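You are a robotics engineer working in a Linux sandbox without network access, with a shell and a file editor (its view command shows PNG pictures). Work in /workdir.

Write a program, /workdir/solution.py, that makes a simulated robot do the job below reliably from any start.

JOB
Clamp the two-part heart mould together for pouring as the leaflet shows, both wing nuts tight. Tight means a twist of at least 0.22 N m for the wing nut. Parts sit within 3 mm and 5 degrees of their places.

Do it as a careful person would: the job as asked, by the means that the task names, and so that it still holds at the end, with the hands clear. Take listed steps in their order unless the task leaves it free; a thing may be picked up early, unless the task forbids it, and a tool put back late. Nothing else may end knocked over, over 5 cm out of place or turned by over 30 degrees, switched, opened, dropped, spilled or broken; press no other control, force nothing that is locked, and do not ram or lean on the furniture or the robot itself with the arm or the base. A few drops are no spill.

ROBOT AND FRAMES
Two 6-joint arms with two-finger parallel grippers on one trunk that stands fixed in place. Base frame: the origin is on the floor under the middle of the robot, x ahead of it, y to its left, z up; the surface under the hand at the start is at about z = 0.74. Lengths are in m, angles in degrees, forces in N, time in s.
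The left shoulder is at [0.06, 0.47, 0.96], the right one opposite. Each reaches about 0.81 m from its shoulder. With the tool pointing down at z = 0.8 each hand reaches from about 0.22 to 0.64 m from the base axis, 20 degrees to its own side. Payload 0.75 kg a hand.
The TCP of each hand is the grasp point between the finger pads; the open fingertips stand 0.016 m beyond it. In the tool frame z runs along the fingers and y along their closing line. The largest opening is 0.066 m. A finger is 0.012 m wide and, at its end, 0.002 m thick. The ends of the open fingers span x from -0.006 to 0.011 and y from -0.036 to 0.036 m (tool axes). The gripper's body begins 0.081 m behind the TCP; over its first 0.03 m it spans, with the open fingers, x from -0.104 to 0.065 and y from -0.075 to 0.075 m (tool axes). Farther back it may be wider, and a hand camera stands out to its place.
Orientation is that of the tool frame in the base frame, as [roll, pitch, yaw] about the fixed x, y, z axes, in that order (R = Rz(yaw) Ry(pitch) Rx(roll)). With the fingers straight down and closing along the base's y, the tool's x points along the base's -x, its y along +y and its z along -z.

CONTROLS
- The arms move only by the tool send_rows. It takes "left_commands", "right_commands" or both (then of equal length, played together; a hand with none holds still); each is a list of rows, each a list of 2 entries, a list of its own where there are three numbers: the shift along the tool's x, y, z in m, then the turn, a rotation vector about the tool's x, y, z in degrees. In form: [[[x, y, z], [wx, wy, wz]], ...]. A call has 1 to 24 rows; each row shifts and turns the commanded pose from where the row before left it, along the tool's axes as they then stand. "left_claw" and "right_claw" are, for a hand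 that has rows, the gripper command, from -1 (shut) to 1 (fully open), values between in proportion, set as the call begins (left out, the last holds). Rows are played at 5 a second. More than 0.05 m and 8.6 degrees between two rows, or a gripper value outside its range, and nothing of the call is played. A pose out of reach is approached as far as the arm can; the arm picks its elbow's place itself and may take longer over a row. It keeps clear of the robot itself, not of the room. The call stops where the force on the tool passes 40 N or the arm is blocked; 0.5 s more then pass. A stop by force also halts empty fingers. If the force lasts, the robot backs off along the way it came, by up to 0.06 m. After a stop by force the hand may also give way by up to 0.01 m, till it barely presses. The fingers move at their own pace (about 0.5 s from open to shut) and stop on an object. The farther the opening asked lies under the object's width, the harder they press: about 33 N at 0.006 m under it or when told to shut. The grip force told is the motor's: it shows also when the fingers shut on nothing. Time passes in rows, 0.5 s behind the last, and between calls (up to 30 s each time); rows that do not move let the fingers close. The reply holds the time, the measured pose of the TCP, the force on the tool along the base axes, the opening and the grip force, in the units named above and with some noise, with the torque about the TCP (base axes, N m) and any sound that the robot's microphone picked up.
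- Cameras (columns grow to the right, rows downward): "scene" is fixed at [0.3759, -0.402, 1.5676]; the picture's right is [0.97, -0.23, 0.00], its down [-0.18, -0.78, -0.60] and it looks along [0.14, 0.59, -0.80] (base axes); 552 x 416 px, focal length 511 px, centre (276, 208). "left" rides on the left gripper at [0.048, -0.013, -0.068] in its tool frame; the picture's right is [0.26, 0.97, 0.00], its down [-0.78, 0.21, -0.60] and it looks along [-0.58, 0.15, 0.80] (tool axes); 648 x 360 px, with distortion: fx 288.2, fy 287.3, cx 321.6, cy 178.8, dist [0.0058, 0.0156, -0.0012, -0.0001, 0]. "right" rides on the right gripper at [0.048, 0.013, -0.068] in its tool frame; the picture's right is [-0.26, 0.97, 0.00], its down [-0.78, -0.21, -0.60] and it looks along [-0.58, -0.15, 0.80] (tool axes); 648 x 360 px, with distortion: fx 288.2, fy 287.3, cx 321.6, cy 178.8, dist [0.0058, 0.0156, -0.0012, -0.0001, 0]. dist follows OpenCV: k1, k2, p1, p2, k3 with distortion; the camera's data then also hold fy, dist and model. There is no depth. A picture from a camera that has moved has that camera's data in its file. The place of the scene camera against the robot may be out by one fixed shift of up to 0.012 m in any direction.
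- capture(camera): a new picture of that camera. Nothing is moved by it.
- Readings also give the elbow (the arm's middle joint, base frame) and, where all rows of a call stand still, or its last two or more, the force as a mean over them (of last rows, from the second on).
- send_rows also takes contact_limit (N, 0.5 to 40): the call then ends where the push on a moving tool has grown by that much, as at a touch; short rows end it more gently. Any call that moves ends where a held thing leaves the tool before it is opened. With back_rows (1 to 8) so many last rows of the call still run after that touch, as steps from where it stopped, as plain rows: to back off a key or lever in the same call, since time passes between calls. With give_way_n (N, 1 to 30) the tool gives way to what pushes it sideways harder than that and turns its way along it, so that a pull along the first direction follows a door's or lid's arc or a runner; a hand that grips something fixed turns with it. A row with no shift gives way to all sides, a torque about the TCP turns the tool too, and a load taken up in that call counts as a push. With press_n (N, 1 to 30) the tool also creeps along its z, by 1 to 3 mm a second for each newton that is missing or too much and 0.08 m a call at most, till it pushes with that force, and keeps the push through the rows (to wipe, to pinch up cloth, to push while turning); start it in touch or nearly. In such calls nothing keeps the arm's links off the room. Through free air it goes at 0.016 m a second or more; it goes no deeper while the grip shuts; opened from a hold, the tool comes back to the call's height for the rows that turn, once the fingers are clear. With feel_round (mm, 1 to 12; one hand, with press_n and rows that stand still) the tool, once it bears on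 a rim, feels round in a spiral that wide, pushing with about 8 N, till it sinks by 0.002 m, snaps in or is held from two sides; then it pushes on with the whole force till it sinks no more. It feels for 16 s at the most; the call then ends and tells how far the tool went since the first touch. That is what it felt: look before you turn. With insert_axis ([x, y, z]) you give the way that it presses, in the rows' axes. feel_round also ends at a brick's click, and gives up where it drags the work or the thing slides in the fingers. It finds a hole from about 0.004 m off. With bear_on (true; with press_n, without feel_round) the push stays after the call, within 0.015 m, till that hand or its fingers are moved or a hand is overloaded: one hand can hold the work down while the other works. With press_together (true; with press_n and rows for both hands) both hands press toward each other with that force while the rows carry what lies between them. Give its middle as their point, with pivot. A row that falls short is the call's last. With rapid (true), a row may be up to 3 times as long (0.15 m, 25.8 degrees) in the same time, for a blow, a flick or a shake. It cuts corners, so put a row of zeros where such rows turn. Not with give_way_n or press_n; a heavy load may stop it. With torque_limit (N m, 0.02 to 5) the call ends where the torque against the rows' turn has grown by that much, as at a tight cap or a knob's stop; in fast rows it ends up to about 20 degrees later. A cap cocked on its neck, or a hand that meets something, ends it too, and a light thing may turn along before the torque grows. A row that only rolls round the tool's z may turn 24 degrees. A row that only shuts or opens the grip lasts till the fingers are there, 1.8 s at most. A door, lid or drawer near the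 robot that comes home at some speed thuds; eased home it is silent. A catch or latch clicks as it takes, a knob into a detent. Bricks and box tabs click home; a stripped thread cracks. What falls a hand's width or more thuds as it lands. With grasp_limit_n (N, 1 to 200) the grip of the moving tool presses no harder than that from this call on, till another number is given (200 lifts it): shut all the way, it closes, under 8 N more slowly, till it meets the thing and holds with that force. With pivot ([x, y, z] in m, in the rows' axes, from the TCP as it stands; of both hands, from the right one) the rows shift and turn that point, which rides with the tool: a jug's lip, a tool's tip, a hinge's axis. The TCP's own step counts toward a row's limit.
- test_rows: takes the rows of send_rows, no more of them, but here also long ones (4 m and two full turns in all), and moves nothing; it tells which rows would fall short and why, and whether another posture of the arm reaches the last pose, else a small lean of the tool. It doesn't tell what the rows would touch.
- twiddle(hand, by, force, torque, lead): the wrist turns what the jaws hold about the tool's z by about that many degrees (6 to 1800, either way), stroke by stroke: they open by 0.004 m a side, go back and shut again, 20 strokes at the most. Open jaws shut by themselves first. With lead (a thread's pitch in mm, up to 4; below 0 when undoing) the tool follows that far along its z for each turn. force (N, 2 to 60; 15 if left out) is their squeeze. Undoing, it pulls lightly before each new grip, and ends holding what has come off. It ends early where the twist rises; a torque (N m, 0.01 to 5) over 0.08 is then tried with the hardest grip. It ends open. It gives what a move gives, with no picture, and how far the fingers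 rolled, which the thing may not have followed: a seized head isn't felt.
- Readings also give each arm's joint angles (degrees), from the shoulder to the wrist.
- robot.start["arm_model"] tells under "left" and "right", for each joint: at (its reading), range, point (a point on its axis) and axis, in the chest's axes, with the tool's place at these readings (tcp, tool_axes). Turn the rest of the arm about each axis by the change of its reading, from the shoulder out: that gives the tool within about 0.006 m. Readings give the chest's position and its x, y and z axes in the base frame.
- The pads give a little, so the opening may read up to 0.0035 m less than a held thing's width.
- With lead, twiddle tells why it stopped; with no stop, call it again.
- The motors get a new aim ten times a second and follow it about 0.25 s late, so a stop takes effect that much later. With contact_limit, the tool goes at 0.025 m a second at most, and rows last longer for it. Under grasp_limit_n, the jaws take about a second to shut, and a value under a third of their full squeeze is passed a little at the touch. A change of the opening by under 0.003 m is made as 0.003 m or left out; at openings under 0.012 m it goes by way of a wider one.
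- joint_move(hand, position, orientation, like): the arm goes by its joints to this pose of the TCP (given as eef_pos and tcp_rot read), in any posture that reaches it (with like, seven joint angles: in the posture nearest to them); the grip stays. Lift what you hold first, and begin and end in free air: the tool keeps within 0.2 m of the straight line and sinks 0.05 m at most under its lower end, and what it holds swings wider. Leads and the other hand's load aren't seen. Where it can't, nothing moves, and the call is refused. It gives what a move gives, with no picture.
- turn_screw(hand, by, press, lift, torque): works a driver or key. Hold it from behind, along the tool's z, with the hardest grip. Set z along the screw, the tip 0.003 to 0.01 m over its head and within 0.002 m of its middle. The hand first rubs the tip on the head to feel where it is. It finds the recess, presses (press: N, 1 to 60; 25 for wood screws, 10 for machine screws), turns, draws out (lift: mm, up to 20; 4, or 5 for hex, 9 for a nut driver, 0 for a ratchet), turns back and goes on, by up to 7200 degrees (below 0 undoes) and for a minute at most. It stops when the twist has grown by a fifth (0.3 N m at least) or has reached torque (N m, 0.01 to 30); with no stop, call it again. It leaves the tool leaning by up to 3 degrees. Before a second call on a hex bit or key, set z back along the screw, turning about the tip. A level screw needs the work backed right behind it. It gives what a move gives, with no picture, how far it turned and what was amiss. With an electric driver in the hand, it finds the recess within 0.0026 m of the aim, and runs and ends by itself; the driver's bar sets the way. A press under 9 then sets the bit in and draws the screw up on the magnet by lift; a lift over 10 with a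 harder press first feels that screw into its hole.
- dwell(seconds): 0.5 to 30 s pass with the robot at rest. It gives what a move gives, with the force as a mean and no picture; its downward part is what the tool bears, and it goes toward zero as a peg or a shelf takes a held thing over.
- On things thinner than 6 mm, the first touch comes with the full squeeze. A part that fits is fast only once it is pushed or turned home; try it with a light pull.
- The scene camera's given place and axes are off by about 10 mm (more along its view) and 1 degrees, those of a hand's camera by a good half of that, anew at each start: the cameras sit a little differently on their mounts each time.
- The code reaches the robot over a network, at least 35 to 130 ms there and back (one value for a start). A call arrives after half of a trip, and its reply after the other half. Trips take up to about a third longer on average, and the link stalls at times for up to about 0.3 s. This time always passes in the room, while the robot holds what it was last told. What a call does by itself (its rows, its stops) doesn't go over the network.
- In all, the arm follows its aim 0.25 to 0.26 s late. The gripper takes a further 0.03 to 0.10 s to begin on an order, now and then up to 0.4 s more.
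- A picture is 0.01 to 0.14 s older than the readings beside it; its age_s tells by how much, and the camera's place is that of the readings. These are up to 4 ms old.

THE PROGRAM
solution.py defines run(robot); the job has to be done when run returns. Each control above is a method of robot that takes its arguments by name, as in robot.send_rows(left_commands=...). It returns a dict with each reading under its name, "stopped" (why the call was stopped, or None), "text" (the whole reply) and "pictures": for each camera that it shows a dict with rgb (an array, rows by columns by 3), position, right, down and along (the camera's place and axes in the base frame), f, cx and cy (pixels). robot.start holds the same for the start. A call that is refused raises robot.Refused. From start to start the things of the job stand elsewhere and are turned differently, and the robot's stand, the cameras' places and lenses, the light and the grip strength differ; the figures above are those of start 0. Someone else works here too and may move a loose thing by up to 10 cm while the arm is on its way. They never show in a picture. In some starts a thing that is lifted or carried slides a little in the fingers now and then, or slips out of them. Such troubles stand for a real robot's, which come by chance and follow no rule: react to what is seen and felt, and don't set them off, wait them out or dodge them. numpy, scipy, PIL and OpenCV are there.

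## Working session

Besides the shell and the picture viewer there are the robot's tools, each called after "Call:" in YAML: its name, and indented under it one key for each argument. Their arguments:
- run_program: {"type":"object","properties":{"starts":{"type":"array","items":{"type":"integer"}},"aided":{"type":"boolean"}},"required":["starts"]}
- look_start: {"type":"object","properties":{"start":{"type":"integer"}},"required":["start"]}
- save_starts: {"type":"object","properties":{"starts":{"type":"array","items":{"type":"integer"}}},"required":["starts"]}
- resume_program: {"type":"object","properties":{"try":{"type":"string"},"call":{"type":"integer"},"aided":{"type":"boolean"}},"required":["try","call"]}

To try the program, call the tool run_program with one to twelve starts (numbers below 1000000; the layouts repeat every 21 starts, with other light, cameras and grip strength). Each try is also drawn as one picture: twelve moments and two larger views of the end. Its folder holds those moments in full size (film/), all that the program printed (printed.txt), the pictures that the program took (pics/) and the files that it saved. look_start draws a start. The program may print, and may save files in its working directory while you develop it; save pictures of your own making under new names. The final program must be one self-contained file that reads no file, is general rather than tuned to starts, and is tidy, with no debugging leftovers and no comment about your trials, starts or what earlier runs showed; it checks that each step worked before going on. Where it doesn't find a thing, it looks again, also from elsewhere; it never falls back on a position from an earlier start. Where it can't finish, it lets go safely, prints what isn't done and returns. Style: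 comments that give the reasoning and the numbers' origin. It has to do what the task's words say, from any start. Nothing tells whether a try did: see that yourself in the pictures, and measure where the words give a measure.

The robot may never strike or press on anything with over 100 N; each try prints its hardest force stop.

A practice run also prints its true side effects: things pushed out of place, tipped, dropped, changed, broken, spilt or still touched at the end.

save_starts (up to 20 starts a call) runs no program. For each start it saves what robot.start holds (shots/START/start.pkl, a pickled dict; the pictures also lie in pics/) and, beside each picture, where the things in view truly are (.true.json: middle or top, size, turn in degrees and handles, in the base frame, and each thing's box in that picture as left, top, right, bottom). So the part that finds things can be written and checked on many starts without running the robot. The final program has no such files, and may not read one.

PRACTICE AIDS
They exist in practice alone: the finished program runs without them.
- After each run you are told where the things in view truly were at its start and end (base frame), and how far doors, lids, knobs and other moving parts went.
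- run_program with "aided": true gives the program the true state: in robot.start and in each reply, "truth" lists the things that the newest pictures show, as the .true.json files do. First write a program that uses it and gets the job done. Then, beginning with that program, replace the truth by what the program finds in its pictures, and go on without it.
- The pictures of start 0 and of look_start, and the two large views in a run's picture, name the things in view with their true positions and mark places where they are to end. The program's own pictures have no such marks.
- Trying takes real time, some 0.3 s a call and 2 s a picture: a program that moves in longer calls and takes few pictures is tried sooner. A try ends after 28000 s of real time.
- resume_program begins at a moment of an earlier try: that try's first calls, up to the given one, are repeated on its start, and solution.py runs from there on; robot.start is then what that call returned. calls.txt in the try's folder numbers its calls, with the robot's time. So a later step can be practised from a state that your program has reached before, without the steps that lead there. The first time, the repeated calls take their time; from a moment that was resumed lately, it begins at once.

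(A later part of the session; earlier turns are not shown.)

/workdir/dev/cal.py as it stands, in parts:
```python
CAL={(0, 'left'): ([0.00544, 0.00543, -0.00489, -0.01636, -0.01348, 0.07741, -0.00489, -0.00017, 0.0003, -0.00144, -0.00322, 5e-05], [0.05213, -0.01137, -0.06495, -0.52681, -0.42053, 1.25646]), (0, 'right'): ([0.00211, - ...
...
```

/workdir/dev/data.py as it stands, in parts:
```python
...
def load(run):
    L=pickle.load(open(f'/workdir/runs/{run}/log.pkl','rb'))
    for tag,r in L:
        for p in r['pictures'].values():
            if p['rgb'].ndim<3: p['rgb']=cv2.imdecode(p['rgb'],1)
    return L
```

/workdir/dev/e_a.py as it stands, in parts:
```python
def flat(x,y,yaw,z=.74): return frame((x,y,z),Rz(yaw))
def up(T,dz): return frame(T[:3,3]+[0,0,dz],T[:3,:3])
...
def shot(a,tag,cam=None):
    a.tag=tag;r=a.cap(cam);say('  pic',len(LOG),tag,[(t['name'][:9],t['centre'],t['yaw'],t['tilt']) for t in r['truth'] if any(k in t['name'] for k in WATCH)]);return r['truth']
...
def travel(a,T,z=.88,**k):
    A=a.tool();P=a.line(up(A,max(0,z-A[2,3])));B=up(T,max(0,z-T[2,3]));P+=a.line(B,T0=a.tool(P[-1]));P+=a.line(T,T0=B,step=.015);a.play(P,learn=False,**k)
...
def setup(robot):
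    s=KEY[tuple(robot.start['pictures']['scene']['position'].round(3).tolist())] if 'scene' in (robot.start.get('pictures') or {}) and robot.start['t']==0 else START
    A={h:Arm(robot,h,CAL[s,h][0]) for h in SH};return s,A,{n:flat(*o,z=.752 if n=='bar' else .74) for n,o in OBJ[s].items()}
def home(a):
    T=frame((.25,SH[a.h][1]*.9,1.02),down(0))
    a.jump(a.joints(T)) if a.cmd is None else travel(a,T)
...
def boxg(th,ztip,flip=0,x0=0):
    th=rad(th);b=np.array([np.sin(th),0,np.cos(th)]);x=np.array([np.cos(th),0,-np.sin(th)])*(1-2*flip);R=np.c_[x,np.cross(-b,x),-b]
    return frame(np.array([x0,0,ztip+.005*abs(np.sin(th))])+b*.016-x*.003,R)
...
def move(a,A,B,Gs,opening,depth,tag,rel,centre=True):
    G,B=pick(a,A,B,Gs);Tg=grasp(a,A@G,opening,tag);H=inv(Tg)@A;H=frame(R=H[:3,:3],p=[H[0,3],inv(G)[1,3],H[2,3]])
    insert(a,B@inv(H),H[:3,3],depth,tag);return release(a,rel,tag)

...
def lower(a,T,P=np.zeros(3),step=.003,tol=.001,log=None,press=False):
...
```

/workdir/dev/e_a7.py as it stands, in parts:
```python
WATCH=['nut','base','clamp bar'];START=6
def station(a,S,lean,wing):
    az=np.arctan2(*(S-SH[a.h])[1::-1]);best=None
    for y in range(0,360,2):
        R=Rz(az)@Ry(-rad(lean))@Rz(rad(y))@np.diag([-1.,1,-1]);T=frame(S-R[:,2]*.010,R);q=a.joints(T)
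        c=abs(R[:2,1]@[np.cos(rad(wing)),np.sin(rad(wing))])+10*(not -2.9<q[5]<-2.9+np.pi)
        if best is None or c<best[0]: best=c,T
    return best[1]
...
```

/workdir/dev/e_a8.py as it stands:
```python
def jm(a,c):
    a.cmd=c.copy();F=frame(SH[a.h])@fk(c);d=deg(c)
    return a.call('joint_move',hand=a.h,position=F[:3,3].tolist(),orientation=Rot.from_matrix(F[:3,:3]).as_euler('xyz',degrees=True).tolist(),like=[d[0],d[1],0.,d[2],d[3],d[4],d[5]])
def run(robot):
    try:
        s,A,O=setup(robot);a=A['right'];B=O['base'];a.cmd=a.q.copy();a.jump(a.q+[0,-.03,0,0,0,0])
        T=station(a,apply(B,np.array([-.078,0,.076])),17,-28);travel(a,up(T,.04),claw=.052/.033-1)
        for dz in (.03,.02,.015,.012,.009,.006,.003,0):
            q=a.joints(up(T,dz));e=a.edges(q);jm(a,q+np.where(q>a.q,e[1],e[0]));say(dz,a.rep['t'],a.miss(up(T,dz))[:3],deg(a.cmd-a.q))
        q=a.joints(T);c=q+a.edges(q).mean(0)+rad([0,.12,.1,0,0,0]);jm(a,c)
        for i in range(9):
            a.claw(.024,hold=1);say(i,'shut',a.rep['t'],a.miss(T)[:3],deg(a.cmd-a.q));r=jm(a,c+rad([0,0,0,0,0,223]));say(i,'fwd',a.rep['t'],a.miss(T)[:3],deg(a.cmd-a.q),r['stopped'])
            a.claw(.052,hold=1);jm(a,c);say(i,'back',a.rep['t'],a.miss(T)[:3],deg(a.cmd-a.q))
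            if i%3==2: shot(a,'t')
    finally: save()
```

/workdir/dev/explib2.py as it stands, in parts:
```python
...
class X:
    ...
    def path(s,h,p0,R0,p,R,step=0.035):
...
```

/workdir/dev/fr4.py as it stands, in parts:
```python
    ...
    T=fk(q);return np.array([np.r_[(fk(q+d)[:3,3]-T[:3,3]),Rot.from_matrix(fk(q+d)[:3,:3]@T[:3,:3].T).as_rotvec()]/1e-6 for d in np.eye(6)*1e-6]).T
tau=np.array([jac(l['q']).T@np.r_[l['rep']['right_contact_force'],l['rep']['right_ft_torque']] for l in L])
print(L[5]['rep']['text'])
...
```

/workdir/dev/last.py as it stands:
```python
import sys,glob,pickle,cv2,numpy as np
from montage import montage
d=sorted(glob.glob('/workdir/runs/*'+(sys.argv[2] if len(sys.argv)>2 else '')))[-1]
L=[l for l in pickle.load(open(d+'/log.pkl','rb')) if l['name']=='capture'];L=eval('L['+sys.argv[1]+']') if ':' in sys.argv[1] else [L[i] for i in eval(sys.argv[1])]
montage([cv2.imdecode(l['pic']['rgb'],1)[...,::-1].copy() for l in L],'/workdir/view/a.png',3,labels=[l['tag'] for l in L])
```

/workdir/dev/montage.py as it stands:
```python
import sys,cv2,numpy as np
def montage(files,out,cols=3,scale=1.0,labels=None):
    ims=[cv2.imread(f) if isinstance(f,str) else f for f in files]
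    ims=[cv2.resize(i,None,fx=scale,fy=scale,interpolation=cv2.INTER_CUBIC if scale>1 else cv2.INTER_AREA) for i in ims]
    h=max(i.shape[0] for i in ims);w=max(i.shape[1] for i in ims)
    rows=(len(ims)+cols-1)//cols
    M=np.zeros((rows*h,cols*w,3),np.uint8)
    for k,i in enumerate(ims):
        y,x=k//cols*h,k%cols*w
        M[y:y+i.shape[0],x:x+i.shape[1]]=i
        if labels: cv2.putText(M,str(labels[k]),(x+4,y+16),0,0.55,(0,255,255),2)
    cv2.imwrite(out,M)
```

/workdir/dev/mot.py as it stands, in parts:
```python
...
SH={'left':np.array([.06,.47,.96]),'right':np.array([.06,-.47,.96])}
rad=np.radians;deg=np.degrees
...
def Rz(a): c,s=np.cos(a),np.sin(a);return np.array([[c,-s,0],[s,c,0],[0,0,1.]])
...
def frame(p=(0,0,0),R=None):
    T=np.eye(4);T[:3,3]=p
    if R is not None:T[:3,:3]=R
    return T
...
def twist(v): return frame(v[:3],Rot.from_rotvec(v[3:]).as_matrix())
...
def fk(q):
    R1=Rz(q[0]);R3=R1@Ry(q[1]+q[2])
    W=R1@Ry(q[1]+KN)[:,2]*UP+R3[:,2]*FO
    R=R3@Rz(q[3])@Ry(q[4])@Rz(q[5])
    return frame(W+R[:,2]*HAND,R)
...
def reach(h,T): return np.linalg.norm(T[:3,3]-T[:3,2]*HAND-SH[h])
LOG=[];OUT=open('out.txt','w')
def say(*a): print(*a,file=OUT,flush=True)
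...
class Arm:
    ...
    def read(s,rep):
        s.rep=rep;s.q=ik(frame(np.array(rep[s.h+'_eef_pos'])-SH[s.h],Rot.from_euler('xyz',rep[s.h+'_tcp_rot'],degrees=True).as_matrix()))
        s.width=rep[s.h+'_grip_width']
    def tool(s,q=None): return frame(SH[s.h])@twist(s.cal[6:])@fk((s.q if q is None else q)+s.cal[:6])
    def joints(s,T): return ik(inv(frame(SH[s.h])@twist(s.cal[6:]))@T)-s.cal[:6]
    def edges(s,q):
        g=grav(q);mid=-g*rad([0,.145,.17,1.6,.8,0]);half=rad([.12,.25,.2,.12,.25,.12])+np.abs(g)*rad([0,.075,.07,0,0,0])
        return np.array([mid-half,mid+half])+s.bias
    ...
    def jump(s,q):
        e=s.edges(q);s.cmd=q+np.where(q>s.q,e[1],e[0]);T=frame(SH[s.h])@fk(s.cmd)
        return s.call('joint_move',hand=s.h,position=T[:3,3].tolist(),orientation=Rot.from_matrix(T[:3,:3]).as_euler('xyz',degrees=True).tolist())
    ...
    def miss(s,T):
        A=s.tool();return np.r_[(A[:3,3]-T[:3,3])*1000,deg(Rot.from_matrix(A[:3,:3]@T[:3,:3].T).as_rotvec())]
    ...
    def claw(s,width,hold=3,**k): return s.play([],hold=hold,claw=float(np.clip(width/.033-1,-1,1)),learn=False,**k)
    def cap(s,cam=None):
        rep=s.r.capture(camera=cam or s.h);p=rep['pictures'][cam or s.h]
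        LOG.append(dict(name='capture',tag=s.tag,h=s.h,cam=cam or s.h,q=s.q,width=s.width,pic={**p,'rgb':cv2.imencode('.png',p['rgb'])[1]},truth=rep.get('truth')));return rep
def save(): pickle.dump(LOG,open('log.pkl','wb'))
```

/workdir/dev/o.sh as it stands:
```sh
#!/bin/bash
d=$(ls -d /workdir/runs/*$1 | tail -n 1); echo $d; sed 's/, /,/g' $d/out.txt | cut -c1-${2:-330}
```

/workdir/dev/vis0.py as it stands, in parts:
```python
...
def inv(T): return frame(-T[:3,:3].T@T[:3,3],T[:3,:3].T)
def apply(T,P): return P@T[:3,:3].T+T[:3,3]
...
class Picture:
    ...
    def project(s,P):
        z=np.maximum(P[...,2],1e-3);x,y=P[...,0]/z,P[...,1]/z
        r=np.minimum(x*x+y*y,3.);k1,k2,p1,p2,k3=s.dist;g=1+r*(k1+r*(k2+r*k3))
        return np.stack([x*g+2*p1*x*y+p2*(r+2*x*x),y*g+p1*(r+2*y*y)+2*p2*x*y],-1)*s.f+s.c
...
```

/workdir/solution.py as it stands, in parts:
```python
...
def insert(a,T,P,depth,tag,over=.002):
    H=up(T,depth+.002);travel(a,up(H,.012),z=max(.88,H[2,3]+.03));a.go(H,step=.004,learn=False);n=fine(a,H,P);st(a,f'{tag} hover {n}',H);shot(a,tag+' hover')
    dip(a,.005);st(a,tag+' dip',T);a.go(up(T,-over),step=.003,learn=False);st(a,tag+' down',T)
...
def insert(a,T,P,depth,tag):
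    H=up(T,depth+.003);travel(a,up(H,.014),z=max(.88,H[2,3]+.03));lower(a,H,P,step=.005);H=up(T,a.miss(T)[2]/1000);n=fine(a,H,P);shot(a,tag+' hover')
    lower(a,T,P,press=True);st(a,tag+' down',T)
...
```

```bash
cd /workdir/dev; python3 last.py '0:6'; cat > /tmp/t.py <<'EOF'
exec(open('/workdir/dev/mot.py').read().replace("open('out.txt','w')","open('/tmp/o.txt','w')"));exec(open('/workdir/dev/cal.py').read())
L=pickle.load(open('/workdir/runs/027_start6/log.pkl','rb'));cal=np.array(CAL[6,'right'][0])
for i,l in enumerate(L[:58]):
    if 'rep' in l and i%2==0: T=frame(SH['right'])@twist(cal[6:])@fk(l['q']+cal[:6]);print(i,(T[:3,3]+T[:3,2]*.01)*1000,deg(l['cmd']-l['q']),l['rep']['right_contact_force'])
EOF
python3 /tmp/t.py
```

```text
0 [445.35  60.88 818.75] [ 0.07 -0.96 -0.6  -0.03  0.13 -0.06] [5.6, 8.0, 0.7]
2 [445.66  60.46 819.04] [ 0.08 -0.93 -0.58  0.1   0.05  0.08] [3.0, 5.1, 0.5]
4 [445.96  60.05 817.74] [ 0.1  -1.01 -0.66  0.15  0.15  0.58] [-7.1, -10.3, -2.2]
6 [446.25  60.26 820.93] [ 0.11 -1.06  0.04  0.17 -0.52  0.4 ] [-10.9, -16.6, -0.8]
8 [447.15  59.16 820.94] [ 0.25 -0.82 -0.44  0.09 -0.24  0.79] [-3.4, -5.5, 3.6]
10 [450.36  56.32 817.92] [ 0.58 -0.96 -0.71  0.25  0.04  0.49] [-4.1, -8.3, 0.3]
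14 [443.32  61.67 819.05] [-0.11 -1.   -0.41 -0.04 -0.2   0.06] [-8.8, -11.7, -0.9]
16 [446.18  60.15 819.13] [ 0.1  -0.91 -0.63  0.21  0.1   0.18] [0.8, 0.3, -0.2]
18 [448.35  58.75 821.93] [ 0.32 -1.01  0.14  0.2  -0.65  0.41] [-10.3, -16.2, -0.3]
20 [448.44  58.24 819.43] [ 0.38 -1.1  -0.14  0.14 -0.39  0.37] [-8.4, -13.0, -0.2]
22 [445.14  61.7  819.16] [ 0.04 -1.19 -0.07 -0.12 -0.15  0.62] [4.4, 6.7, 1.2]
24 [444.28  60.04 817.66] [ 0.05 -1.07 -0.49 -0.06 -0.28  0.3 ] [-8.0, -11.5, 0.6]
28 [445.12  60.14 818.64] [ 0.06 -1.11 -0.26  0.08 -0.36 -0.3 ] [-5.9, -8.9, -0.9]
30 [445.24  60.86 817.65] [ 0.05 -1.18 -0.36  0.01 -0.01  0.19] [8.0, 11.0, 2.0]
32 [444.79  59.4  817.94] [ 0.05 -1.16 -0.25  0.17 -0.57  0.29] [-8.8, -11.3, 0.6]
34 [444.76  60.75 819.54] [-0.02 -0.88 -0.58  0.15 -0.07  0.47] [6.2, 10.0, 5.7]
36 [444.73  59.32 820.14] [ 0.05 -0.6  -0.98  0.16 -0.15  0.54] [-10.7, -15.1, 1.2]
38 [451.18  56.55 821.12] [ 0.62 -0.79 -0.48  0.26 -0.14  0.32] [2.6, 1.3, 2.8]
42 [442.32  62.28 820.56] [-0.2  -0.79 -0.56 -0.1  -0.2  -0.44] [0.5, 1.5, 2.0]
44 [444.44  61.39 821.25] [-0.03 -0.84 -0.35 -0.   -0.27  0.41] [-5.2, -6.8, 0.8]
46 [446.39  60.79 818.84] [ 0.14 -0.95 -0.63  0.02  0.31  0.44] [6.3, 9.3, 0.7]
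48 [448.66  58.25 819.93] [ 0.39 -0.93 -0.41  0.15 -0.16  0.19] [3.4, 3.1, 2.1]
50 [455.98  52.92 819.61] [ 1.12 -1.   -0.34  0.34 -0.18  0.72] [-0.6, -6.1, 1.2]
52 [463.25  45.31 817.08] [ 1.93 -1.06 -0.6   0.67 -0.3   1.16] [0.3, -6.5, 1.1]
56 [444.12  60.54 815.45] [ 0.   -1.12 -0.85 -0.02  0.25  0.05] [7.1, 9.9, 0.4]
```

View /workdir/view/a.png

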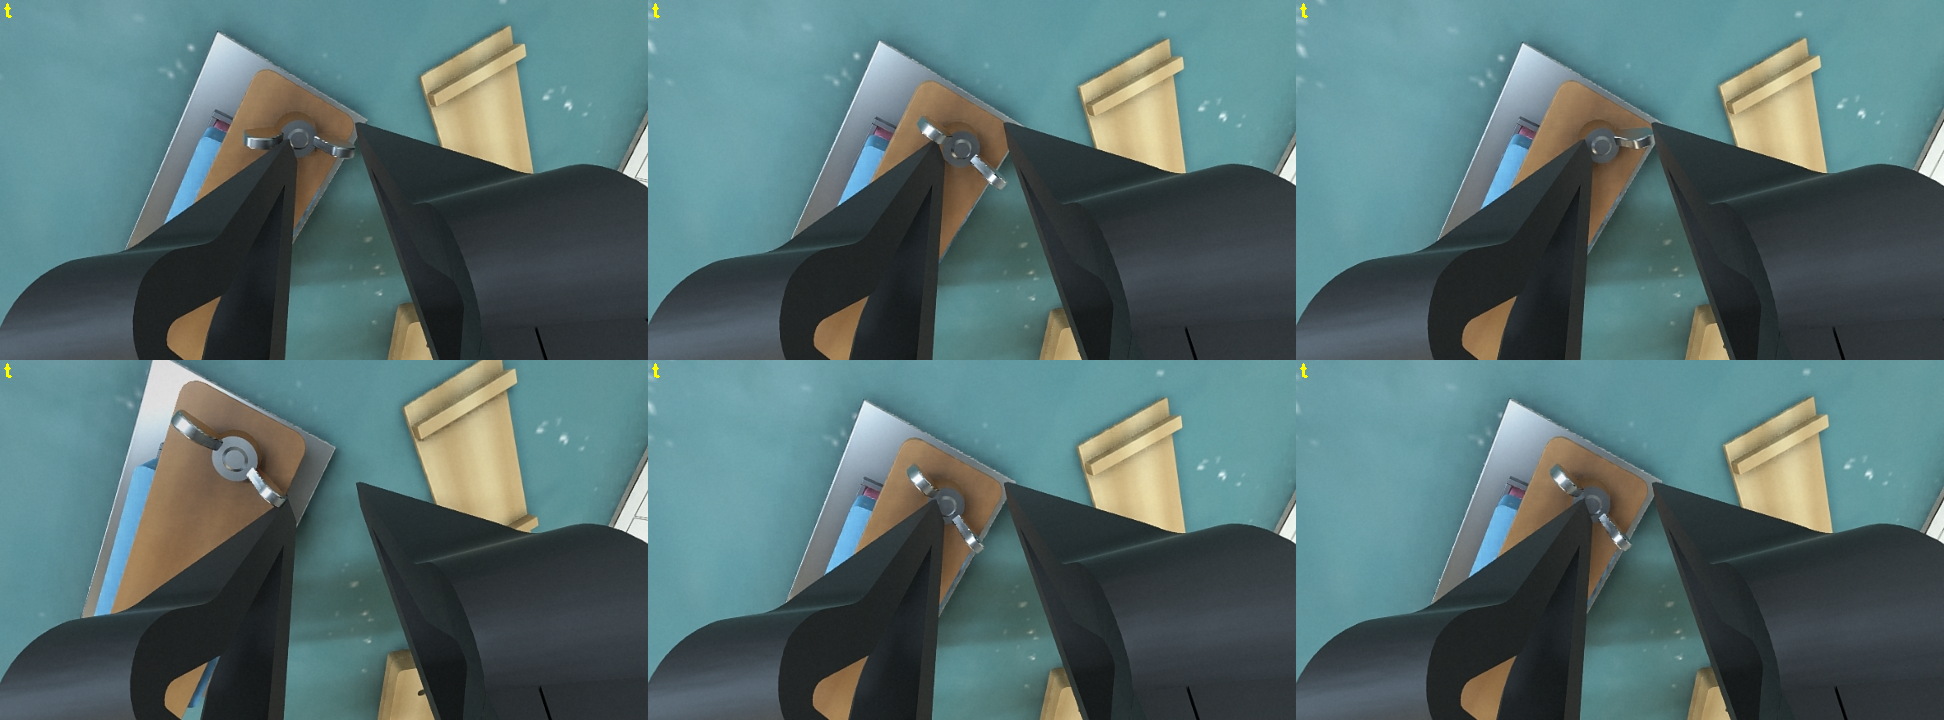

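```bash
cd /workdir/dev
cat > e_a9.py <<'EOF'
def turn(a,S,wing,n):
    T=station(a,S,0,wing);travel(a,up(T,.04),claw=.052/.033-1);lower(a,T,step=.005)
    q=a.joints(T);c=q+a.edges(q).mean(0)+rad([0,.12,.1,0,0,0]);jm(a,c);say(deg(q),reach(a.h,T))
    for i in range(n):
        a.claw(.022,hold=1);jm(a,c+rad([0,0,0,0,0,43]));tr=[];big=0
        for k in range(9):
            r=jm(a,c+rad([0,0,0,0,0,63+20*k]));M=a.tool()[:3,2]@r[a.h+'_ft_torque'];tr.append((round(M,2),round(deg(a.cmd-a.q)[5],1),round(a.width*1000,1)))
            ex=[l for l in r['text'].split('\n') if not l.startswith(('t:','left_','right_','chest','left j','right j'))]
            if ex: say(ex)
            if abs(M)>.18: say('   ',k,a.miss(T)[:3]);shot(a,'hard')
            if abs(M)>.45 or np.hypot(*a.miss(T)[:2])>8: big=1;break
        say(i,a.miss(T)[:3],[tuple(map(float,t)) for t in tr]);shot(a,'t')
        a.claw(.052,hold=1)
        if big: break
        jm(a,c)
    jm(a,a.joints(up(a.tool(),.05)));shot(a,'off');home(a)
def run(robot):
    try:
        s,A,O=setup(robot);a=A['right'];a.cmd=a.q.copy();a.jump(a.q+[0,-.08,0,0,0,0]);home(a);home(A['left'])
        turn(A['left'],np.array([.437,.062,.811]),-44,6)
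        t=[t for t in a.cap('scene')['truth'] if t['name']=='wing nut' and t['centre'][1]<0][0]
        turn(a,np.array([*t['centre'][:2],.811]),t['yaw'],6)
    finally: save()
EOF
(cat mot.py cal.py e_a.py; sed '/^def run/,$d' e_a7.py; sed '/^def run/,$d' e_a8.py; cat e_a9.py) > ../solution.py
```

```text
(no output)
```

Call:
resume_program:
  try: "027_start6"
  call: 526
  aided: true

```text
start 6: the program ran to its end; ended at 916 s after 154 calls; force stops 0; side effects: none; picture: runs/028_start6/film.png
truly, at the start (base frame, m): clamp base middle [0.408, -0.009, 0.774], turned -117.0 degrees; pink mould half middle [0.388, 0.301, 0.75], turned 177.0 degrees; core pin middle [0.572, -0.135, 0.765], turned -91.0 degrees; core pin middle [0.572, -0.175, 0.765], turned -91.0 degrees; blue mould half middle [0.528, 0.208, 0.749], turned 13.0 degrees; clamp bar middle [0.585, 0.039, 0.756], turned -60.0 degrees; pouring funnel middle [0.651, -0.238, 0.765], turned -10.0 degrees; wing nut middle [0.466, -0.212, 0.748], turned 143.0 degrees; wing nut middle [0.441, -0.268, 0.748], turned 30.0 degrees; parts block middle [0.572, -0.18, 0.75], turned -91.0 degrees; clamp bar rest middle [0.585, 0.039, 0.746], turned -60.0 degrees
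truly, at the end (base frame, m): clamp base middle [0.376, 0.012, 0.774], turned -95.0 degrees; pink mould half middle [0.376, 0.013, 0.762], turned -95.0 degrees; blue mould half middle [0.375, 0.013, 0.781], turned -95.0 degrees; clamp bar middle [0.376, 0.013, 0.794], turned -95.0 degrees; pouring funnel middle [0.651, -0.238, 0.765], turned -10.0 degrees; wing nut middle [0.384, 0.09, 0.809], turned 97.0 degrees; wing nut middle [0.369, -0.065, 0.808], turned 69.0 degrees; cottage ridge beam middle [0.514, 0.41, 0.746], turned -90.0 degrees; cottage roof slab middle [0.514, 0.483, 0.754], turned 90.0 degrees; cottage roof slab middle [0.514, 0.562, 0.754], turned -90.0 degrees
```

```bash
cd /workdir/dev; ./o.sh '' 400 | sed "s/('clamp bar rest'[^)]*)//; s/'clamp ba\(.\)'/\1/g; s/'wing nut'/n/g; s/,(r,\[0.584[^)]*)//" | head -70; tail -1 ../runs/028_start6/calls.txt; python3 last.py '-9:'
```

```text
/workdir/runs/028_start6
   lower [(0.4,-1.1,36.4),(0.3,0.9,29.7),(-0.7,1.2,23.4),(0.1,0.5,17.4),(0.1,-0.2,13.1),(0.2,-0.5,6.8),(0.0,0.3,1.2),(-0.8,1.3,-2.7)]
[-48.92  49.4   58.36   3.16  70.06  -8.18] 0.558828810996713
0 [ 0.15 -0.75  4.56] [(-0.06,0.8,22.0),(-0.01,0.6,22.0),(-0.09,0.6,22.0),(-0.07,0.7,22.0),(-0.01,0.6,22.0),(0.08,1.1,22.0),(0.11,1.1,22.0),(-0.02,359.7,22.0),(-0.04,360.3,22.0)]
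  pic 25 t [(s,[0.377,0.012,0.774],-95.0,0),(r,[0.376,0.013,0.794],-95.0,0),(n,[0.384,0.09,0.809],88.0,0),(n,[0.37,-0.066,0.81],136.0,0)]
1 [-1.37 -0.05 -3.44] [(-0.01,0.1,22.0),(-0.01,0.1,22.0),(-0.03,0.5,22.0),(-0.03,0.2,22.0),(-0.01,0.3,22.0),(0.18,1.0,22.0),(0.06,1.3,22.0),(0.01,360.0,22.0),(0.03,360.3,22.0)]
  pic 39 t [(s,[0.377,0.012,0.774],-95.0,0),(r,[0.376,0.013,0.794],-95.0,0),(n,[0.384,0.09,0.809],88.0,0),(n,[0.37,-0.066,0.81],136.0,0)]
2 [ 0.35 -1.27  4.68] [(-0.09,0.4,22.0),(-0.03,0.3,22.0),(-0.02,0.3,22.0),(-0.06,0.2,22.0),(-0.0,0.2,22.0),(0.13,0.9,22.0),(0.1,1.4,22.0),(-0.02,359.9,22.0),(0.02,360.3,22.0)]
  pic 53 t [(s,[0.377,0.012,0.774],-95.0,0),(r,[0.376,0.013,0.794],-95.0,0),(n,[0.384,0.09,0.809],88.0,0),(n,[0.37,-0.066,0.81],136.0,0)]
3 [-0.23 -1.45  3.86] [(0.0,-0.0,22.0),(-0.02,0.3,22.0),(-0.02,0.4,22.0),(-0.03,0.3,22.0),(0.01,0.3,22.0),(0.08,1.4,22.0),(0.05,1.5,22.0),(-0.02,359.6,22.0),(0.01,360.1,22.0)]
  pic 67 t [(s,[0.377,0.012,0.774],-95.0,0),(r,[0.376,0.013,0.794],-95.0,0),(n,[0.384,0.09,0.809],88.0,0),(n,[0.37,-0.066,0.81],136.0,0)]
4 [-2.8   1.69 -9.27] [(-0.0,0.4,22.0),(-0.06,0.5,22.0),(-0.04,0.3,22.0),(-0.01,0.3,22.0),(-0.01,0.1,22.0),(0.09,0.9,22.0),(0.12,1.1,22.0),(0.01,359.8,22.0),(0.02,360.5,22.0)]
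  pic 81 t [(s,[0.377,0.012,0.774],-95.0,0),(r,[0.377,0.013,0.794],-95.0,0),(n,[0.384,0.09,0.809],97.0,0),(n,[0.369,-0.065,0.81],157.0,0)]
5 [-0.24 -1.05  4.86] [(-0.07,0.3,22.0),(0.02,0.3,22.0),(0.0,0.1,22.0),(-0.03,0.1,22.0),(-0.0,0.2,22.0),(0.14,0.9,22.0),(0.14,1.0,22.0),(-0.04,360.1,22.0),(-0.01,360.4,22.0)]
  pic 95 t [(s,[0.377,0.012,0.774],-95.0,0),(r,[0.377,0.013,0.794],-95.0,0),(n,[0.384,0.09,0.809],97.0,0),(n,[0.369,-0.065,0.81],157.0,0)]
  pic 99 off [(s,[0.377,0.012,0.774],-95.0,0),(r,[0.377,0.013,0.794],-95.0,0),(n,[0.384,0.09,0.809],97.0,0),(n,[0.369,-0.065,0.81],157.0,0)]
   lower [(1.4,0.1,33.3),(1.3,1.0,27.8),(0.6,0.7,22.9),(0.7,1.4,17.6),(0.3,1.3,12.5),(0.2,1.2,6.7),(0.6,1.7,2.3),(0.9,1.5,-1.1)]
[  53.53   39.97   75.92   -1.52   63.06 -103.05] 0.513032786476654
0 [ 1.78 -2.65 -2.26] [(-0.02,0.3,22.3),(-0.0,0.6,22.3),(-0.08,0.5,22.3),(-0.05,0.6,22.3),(-0.09,0.8,22.3),(-0.02,0.4,22.3),(-0.05,0.3,22.0),(0.02,0.1,22.0),(-0.05,0.4,22.3)]
  pic 124 t [(s,[0.377,0.012,0.774],-95.0,0),(r,[0.376,0.013,0.794],-95.0,0),(n,[0.384,0.09,0.809],97.0,0),(n,[0.369,-0.065,0.809],-21.0,0)]
1 [ 2.09 -2.16 -1.28] [(-0.03,0.1,22.0),(-0.04,0.3,22.0),(-0.02,0.5,22.0),(-0.05,0.6,22.0),(-0.1,0.8,22.3),(0.01,0.5,22.3),(-0.12,0.8,22.3),(-0.04,0.4,22.3),(-0.02,0.6,22.3)]
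  pic 138 t [(s,[0.377,0.012,0.774],-95.0,0),(r,[0.376,0.013,0.794],-95.0,0),(n,[0.384,0.09,0.809],97.0,0),(n,[0.369,-0.065,0.808],156.0,0)]
    3 [ 1.4  -0.97 -0.99]
  pic 147 hard [(s,[0.377,0.012,0.774],-95.0,0),(r,[0.376,0.013,0.794],-95.0,0),(n,[0.384,0.09,0.809],97.0,0),(n,[0.369,-0.065,0.808],86.0,0)]
    4 [ 1.6  -1.07 -0.79]
  pic 149 hard [(s,[0.377,0.012,0.774],-95.0,0),(r,[0.376,0.013,0.794],-95.0,0),(n,[0.384,0.09,0.809],97.0,0),(n,[0.369,-0.065,0.808],69.0,0)]
2 [ 1.6  -1.07 -0.79] [(0.03,0.5,22.6),(-0.06,0.2,21.5),(-0.18,1.2,22.3),(-0.33,2.6,23.2),(-0.6,4.1,24.1)]
  pic 150 t [(s,[0.377,0.012,0.774],-95.0,0),(r,[0.376,0.013,0.794],-95.0,0),(n,[0.384,0.09,0.809],97.0,0),(n,[0.369,-0.065,0.808],69.0,0)]
  pic 153 off [(s,[0.376,0.012,0.774],-95.0,0),(r,[0.376,0.013,0.794],-95.0,0),(n,[0.384,0.09,0.809],97.0,0),(n,[0.369,-0.065,0.808],69.0,0)]
680 915.8 s send_rows
```

```bash
cd /workdir/dev
cat > e_a9.py <<'EOF'
def turn(a,S,wing,n,step):
    T=station(a,S,0,wing);travel(a,up(T,.04),claw=.052/.033-1);lower(a,T,step=.005)
    q=a.joints(T);c=q+a.edges(q).mean(0)+rad([0,.12,.1,0,0,0]);jm(a,c);say(deg(q),reach(a.h,T))
    for i in range(n):
        a.claw(.022,hold=1);jm(a,c+rad([0,0,0,0,0,25]));tr=[];big=0
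        for k in np.arange(25+step,min(224,170-deg(c[5])),step):
            r=jm(a,c+rad([0,0,0,0,0,k]));M=a.tool()[:3,2]@r[a.h+'_ft_torque'];tr.append((k,round(M,2),round(deg(a.cmd-a.q)[5],1),round(a.width*1000,1)))
            ex=[l for l in r['text'].split('\n') if not l.startswith(('t:','left_','right_','chest','left j','right j'))]
            if ex: say(ex)
            if abs(M)>.18: say('   ',k,a.miss(T)[:3]);shot(a,'hard')
            if abs(M)>.5 or np.hypot(*a.miss(T)[:2])>8: big=1;break
        say(i,a.miss(T)[:3],[tuple(map(float,t)) for t in tr]);shot(a,'t')
        c[5]+=rad(k-223)
        if big: jm(a,a.cmd-rad([0,0,0,0,0,12]))
        a.claw(.052,hold=1)
        if big: break
        jm(a,c)
    jm(a,a.joints(up(a.tool(),.05)));shot(a,'off');home(a)
def run(robot):
    try:
        s,A,O=setup(robot);a=A['right'];home(a);home(A['left'])
        turn(A['left'],np.array([.384,.090,.811]),97,4,11)
        t=[t for t in a.cap('scene')['truth'] if t['name']=='wing nut' and t['centre'][1]<0][0]
        turn(a,np.array([*t['centre'][:2],.811]),t['yaw'],1,4)
        F=flat(.651,-.238,0);F[:3,:3]=Rz(np.arctan2(*(F[:3,3]-SH['right'])[1::-1]));WATCH[:]=['funnel']
        Q=flat(.376,.013,0,.779);Q[:3,:3]=Rz(np.arctan2(*(Q[:3,3]-SH['right'])[1::-1]))
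        move(a,F,Q,[boxg(-th,.036,1) for th in (0,5,10,15,20,25,30)],.066,.019,'funnel',.066);home(a);shot(a,'end','scene')
    finally: save()
EOF
(cat mot.py cal.py e_a.py; sed '/^def run/,$d' e_a7.py; sed '/^def run/,$d' e_a8.py; cat e_a9.py) > ../solution.py
```

```text
(no output)
```

Call:
resume_program:
  try: "028_start6"
  call: 680
  aided: true

```text
start 6: the program ran to its end; ended at 1058 s after 128 calls; force stops 0; side effects: none; picture: runs/029_start6/film.png
truly, at the start (base frame, m): clamp base middle [0.408, -0.009, 0.774], turned -117.0 degrees; pink mould half middle [0.388, 0.301, 0.75], turned 177.0 degrees; core pin middle [0.572, -0.135, 0.765], turned -91.0 degrees; core pin middle [0.572, -0.175, 0.765], turned -91.0 degrees; blue mould half middle [0.528, 0.208, 0.749], turned 13.0 degrees; clamp bar middle [0.585, 0.039, 0.756], turned -60.0 degrees; pouring funnel middle [0.651, -0.238, 0.765], turned -10.0 degrees; wing nut middle [0.466, -0.212, 0.748], turned 143.0 degrees; wing nut middle [0.441, -0.268, 0.748], turned 30.0 degrees; parts block middle [0.572, -0.18, 0.75], turned -91.0 degrees; clamp bar rest middle [0.585, 0.039, 0.746], turned -60.0 degrees
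truly, at the end (base frame, m): clamp base middle [0.358, -0.001, 0.774], turned -105.0 degrees; pink mould half middle [0.358, 0.0, 0.762], turned -105.0 degrees; blue mould half middle [0.357, 0.0, 0.781], turned -105.0 degrees; clamp bar middle [0.358, 0.0, 0.794], turned -105.0 degrees; pouring funnel middle [0.378, 0.016, 0.823], turned 26.0 degrees; wing nut middle [0.379, 0.075, 0.809], turned 60.0 degrees; wing nut middle [0.337, -0.076, 0.81], turned -177.0 degrees; cottage ridge beam middle [0.514, 0.41, 0.746], turned -90.0 degrees; cottage roof slab middle [0.514, 0.483, 0.754], turned 90.0 degrees; cottage roof slab middle [0.514, 0.562, 0.754], turned -90.0 degrees
```

```bash
cd /workdir/dev; ./o.sh '' 500 | sed "s/('clamp bar rest'[^)]*)//; s/'clamp ba\(.\)'/\1/g; s/'wing nut'/n/g; s/,(r,\[0.584[^)]*)//" | head -70; tail -1 ../runs/029_start6/calls.txt; python3 last.py '-6:'
```

```text
/workdir/runs/029_start6
   lower [(-0.8,-0.2,34.6),(-0.3,-0.6,31.3),(-0.1,-0.5,27.6),(-0.1,-0.4,23.5),(-0.0,-0.7,19.4),(-0.5,-0.1,15.2),(-0.4,-0.3,9.2),(-0.0,0.5,3.2),(0.9,0.6,-1.2)]
[ -51.31   37.93   80.19    3.19   59.71 -150.37] 0.5030632564598612
0 [ 7.48  5.19 -0.28] [(36.0,0.02,0.5,22.0),(47.0,-0.01,0.3,22.0),(58.0,-0.03,0.6,22.0),(69.0,-0.04,0.7,22.0),(80.0,-0.13,0.8,22.3),(91.0,-0.05,0.6,22.0)]
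  pic 22 t [(s,[0.358,-0.001,0.774],-105.0,0),(r,[0.358,0.0,0.794],-105.0,0),(n,[0.379,0.074,0.809],81.0,0),(n,[0.337,-0.076,0.81],-4.0,0)]
  pic 26 off [(s,[0.358,-0.001,0.774],-105.0,0),(r,[0.358,0.0,0.794],-105.0,0),(n,[0.379,0.075,0.809],60.0,0),(n,[0.337,-0.076,0.81],-4.0,0)]
   lower [(0.1,1.0,35.1),(-0.2,0.5,30.8),(-0.1,0.6,25.1),(-0.4,0.3,20.5),(0.8,0.2,14.6),(1.2,1.0,8.9),(1.1,0.8,5.4),(0.6,1.4,0.7)]
[  55.79   35.09   85.06   -1.53   58.81 -121.01] 0.48544993562673383
0 [ 1.14 -1.86  0.05] [(29.0,0.01,0.2,21.7),(33.0,-0.05,0.3,21.7),(37.0,-0.01,0.4,21.7),(41.0,0.02,0.4,21.7),(45.0,0.0,0.3,21.7),(49.0,-0.03,0.3,22.0),(53.0,0.0,0.5,22.0),(57.0,-0.03,0.7,22.0),(61.0,-0.03,0.4,22.0),(65.0,0.0,0.5,22.0),(69.0,0.0,0.5,22.0),(73.0,0.03,0.4,22.0),(77.0,0.01,0.3,22.0),(81.0,-0.03,0.5,22.0),(85.0,-0.02,0.4,22.0),(89.0,-0.02,0.3,22.0),(93.0,-0.02,0.5,22.0),(97.0,-0.02,0.3,22.0),(101.0,-0.02,0.1,22.0),(105.0,-0.04,0.4,22.0),(109.0,-0.03,0.4,22.0),(113.0,-0.07,1.0,22.0),(
  pic 91 t [(s,[0.358,-0.001,0.774],-105.0,0),(r,[0.358,0.0,0.794],-105.0,0),(n,[0.379,0.075,0.809],60.0,0),(n,[0.337,-0.076,0.81],-177.0,0)]
  pic 95 off [(s,[0.358,-0.001,0.774],-105.0,0),(r,[0.358,0.0,0.794],-105.0,0),(n,[0.379,0.075,0.809],60.0,0),(n,[0.337,-0.076,0.81],-177.0,0)]
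   lower [(1.4,-0.8,7.3),(0.5,0.9,2.2),(1.2,-0.1,-1.3)]
funnel at t 1031.2 miss [ 0.13 -0.63 -3.28  0.33 -0.04  0.04] w 0.0661 gf 0.0 F [-1.6,-0.9,2.2] M [-0.02,-0.15,0.02]  []
   w 0.047
  pic 107 funnel lifted [('pouring f',[0.65,-0.238,0.812],-10.0,0)]
   lower [(2.3,-0.8,8.3),(1.9,-0.4,3.5),(1.5,0.1,-0.9)]
  pic 120 funnel hover [('pouring f',[0.376,0.013,0.823],26.0,0)]
   lower [(1.3,2.5,19.1),(1.9,3.2,18.8),(2.0,2.9,18.8)]
funnel down t 1049.5 miss [ 1.73  2.16 18.7   0.89 -0.26 -0.12] w 0.047 gf 32.9 F [0.2,0.5,10.3] M [-0.2,0.12,-0.04]  []
  pic 126 funnel released [('pouring f',[0.378,0.016,0.823],26.0,0)]
  pic 128 end [('pouring f',[0.378,0.016,0.823],26.0,0)]
808 1058.3 s capture
```

```bash
cd /workdir/dev
python3 - <<'EOF'
import pickle
L=[l for l in pickle.load(open('/workdir/runs/015_start6/log.pkl','rb')) if l['name']=='capture'];print([(i,l['tag']) for i,l in enumerate(L)])
EOF
python3 - <<'EOF'
import pickle,cv2,sys
sys.path.insert(0,'/workdir/dev')
from montage import montage
L=[l for l in pickle.load(open('/workdir/runs/015_start6/log.pkl','rb')) if l['name']=='capture' and ('hover' in l['tag'] or 'lifted' in l['tag'] or 'released' in l['tag'])]
L=L[:6]+L[9:15]
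montage([cv2.imdecode(l['pic']['rgb'],1)[...,::-1].copy() for l in L],'/workdir/view/a.png',3,.8,labels=[l['tag'] for l in L])
EOF
```

```text
[(0, ''), (1, 'pink lifted'), (2, 'pink hover'), (3, 'pink released'), (4, 'pin lifted'), (5, 'pin hover'), (6, 'pin released'), (7, 'pin lifted'), (8, 'pin hover'), (9, 'pin released'), (10, 'pink released'), (11, 'blue lifted'), (12, 'blue hover'), (13, 'blue released'), (14, 'blue released'), (15, 'bar lifted'), (16, 'bar hover'), (17, 'bar released'), (18, 'end')]
```

View /workdir/view/a.png

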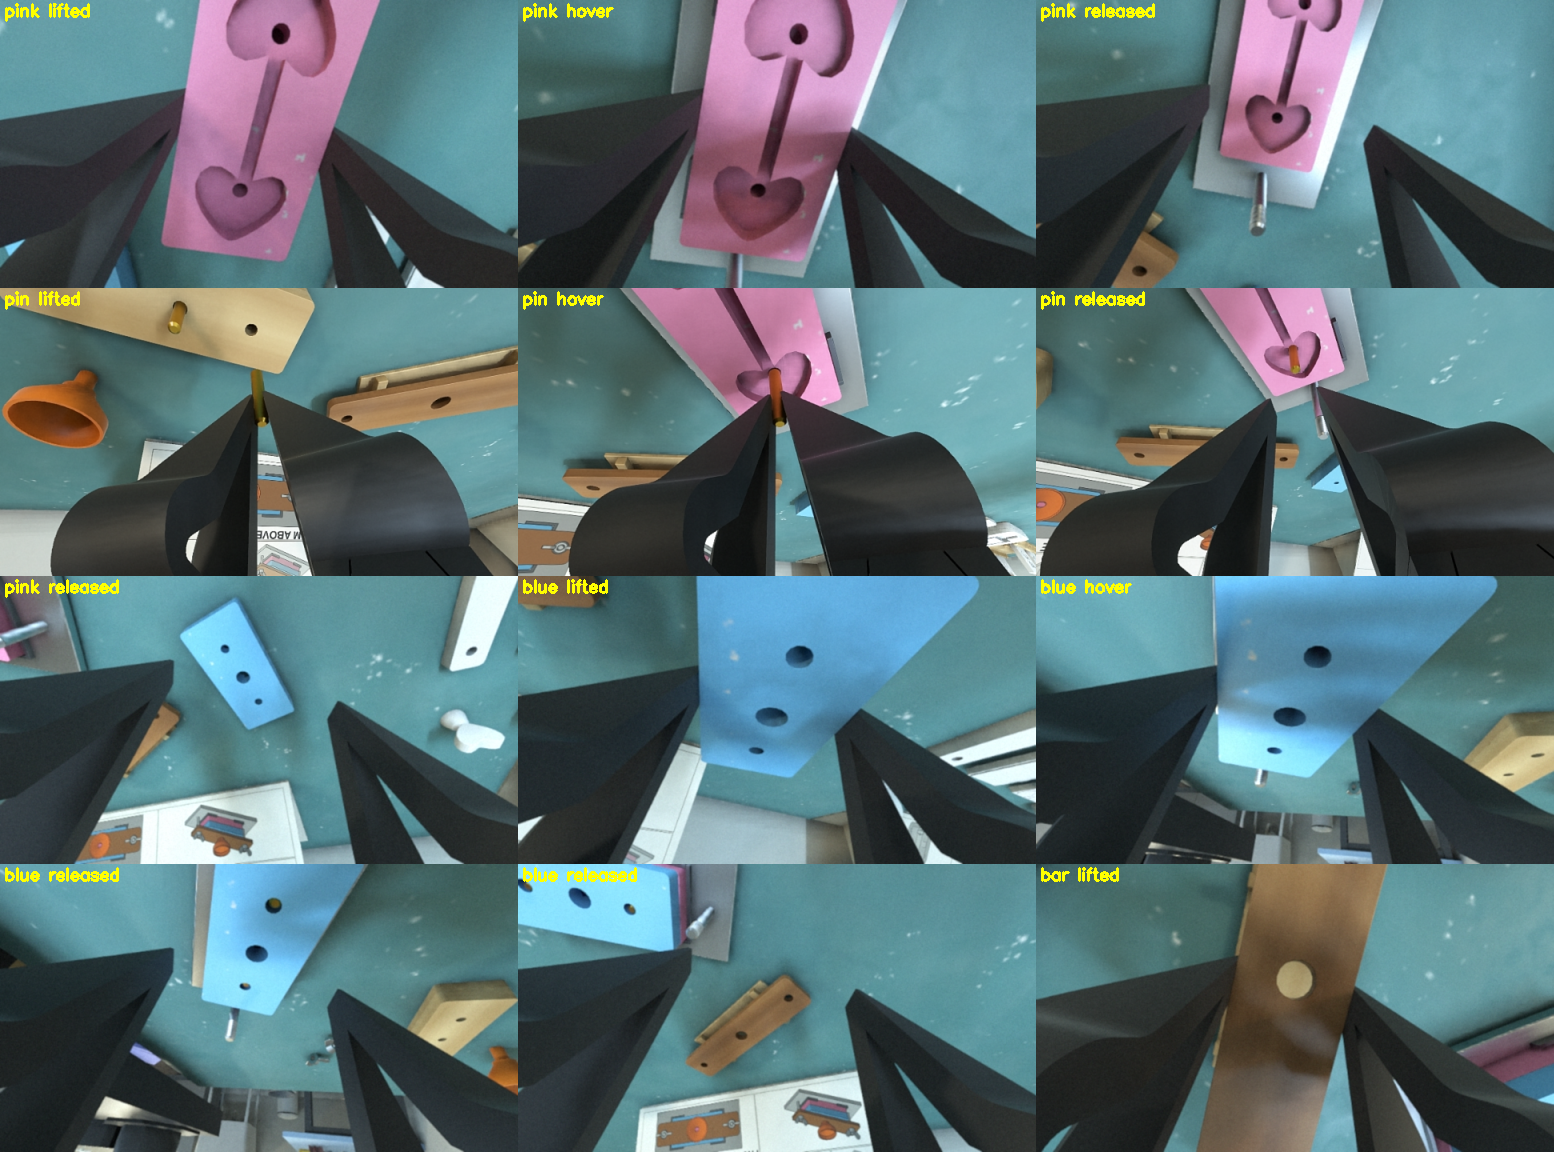

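```bash
cd /workdir/dev; cat fing.py | head -20; cat > /tmp/t.py <<'EOF'
import sys;sys.path.insert(0,'/workdir/dev')
from vis0 import *;import pickle
from montage import montage
exec(open('/workdir/dev/cal.py').read())
L=[l for l in pickle.load(open('/workdir/runs/015_start6/log.pkl','rb')) if l['name']=='capture']
ims=[]
def hulls(w):
    out=[]
    for s in (-1,1):
        V=np.array([(8.2,0,16.5),(-1.8,0,16.5),(8.2,2,16.5),(-1.8,2,16.5),(-22,5.5,-39.5),(-22,20,-39.5),(16.3,19.7,-24.5),(19,4,-30),(-26,6,-50),(20,6,-50),(20,28,-45)])/1000.
        K=np.array([(18,4,-27),(18,30,-27),(27,4,-33),(27,30,-33),(33,4,-44),(33,30,-44),(5,4,-50),(5,30,-50),(8,30,-28),(0,30,-40)])/1000.
        for W in (V,K): out.append(W*[1,s,1]+[0,s*w/2,0])
    return out
L2=[l for l in pickle.load(open('/workdir/runs/019_start6/log.pkl','rb')) if l['name']=='capture']
for l in [L[3],L[4],L[6],L[15],L2[0],L2[1]]:
    d=dict(l['pic']);d['rgb']=cv2.imdecode(d['rgb'],1);p=Picture(d);M=twist(np.array(CAL[6,l['h']][1]));im=np.clip(p.rgb[...,::-1]*1.6,0,255).astype(np.uint8).copy()
    for V in hulls(l['width']):
        C=apply(inv(M),V);C[:,2]=np.maximum(C[:,2],.004);uv=p.project(C).astype(np.float32);cv2.polylines(im,[cv2.convexHull(uv).astype(np.int32)],True,(0,255,255))
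    ims.append(im)
montage(ims,'/workdir/view/a.png',3)
EOF
python3 /tmp/t.py
```

```text
import sys;sys.path.insert(0,'/workdir/dev')
from vis0 import *;from data import *;from kin import pose
from scipy.optimize import least_squares
np.set_printoptions(precision=4,suppress=True,linewidth=200)
def mount(h):
    s=1 if h=='right' else -1
    R=np.c_[[-.256*s,.9666,0],[-.7757,-.2053*s,-.5969],[-.577,-.1528*s,.8024]]
    return frame((.0477,.0125*s,-.0672),Rot.from_matrix(R).as_matrix())
if __name__=='__main__':
  for run in ('007_start5','007_start6'):
    L=load(run)
    for h in ('left','right'):
        M=[untwist(inv(mount(h))@inv(frame(*pose(r,h)))@Picture(r['pictures'][h]).given) for t,r in L[1:] if h in r['pictures']]
        print(run,h,np.mean(M,0)*1000,np.std(M,0)*1000)
  # back-project finger corners
  p=Picture(load('007_start5')[0][1]['pictures']['right']);M=mount('right')
  for y,pts in ((-.033,[(228,131),(239,154),(200,360),(100,232),(215,177)]),(.033,[(427,80),(427,109),(582,360),(595,117),(454,121)])):
    d=p.rays(pts)@M[:3,:3].T;print((M[:3,3]+d*((y-M[1,3])/d[:,1:2]))*1000)
```

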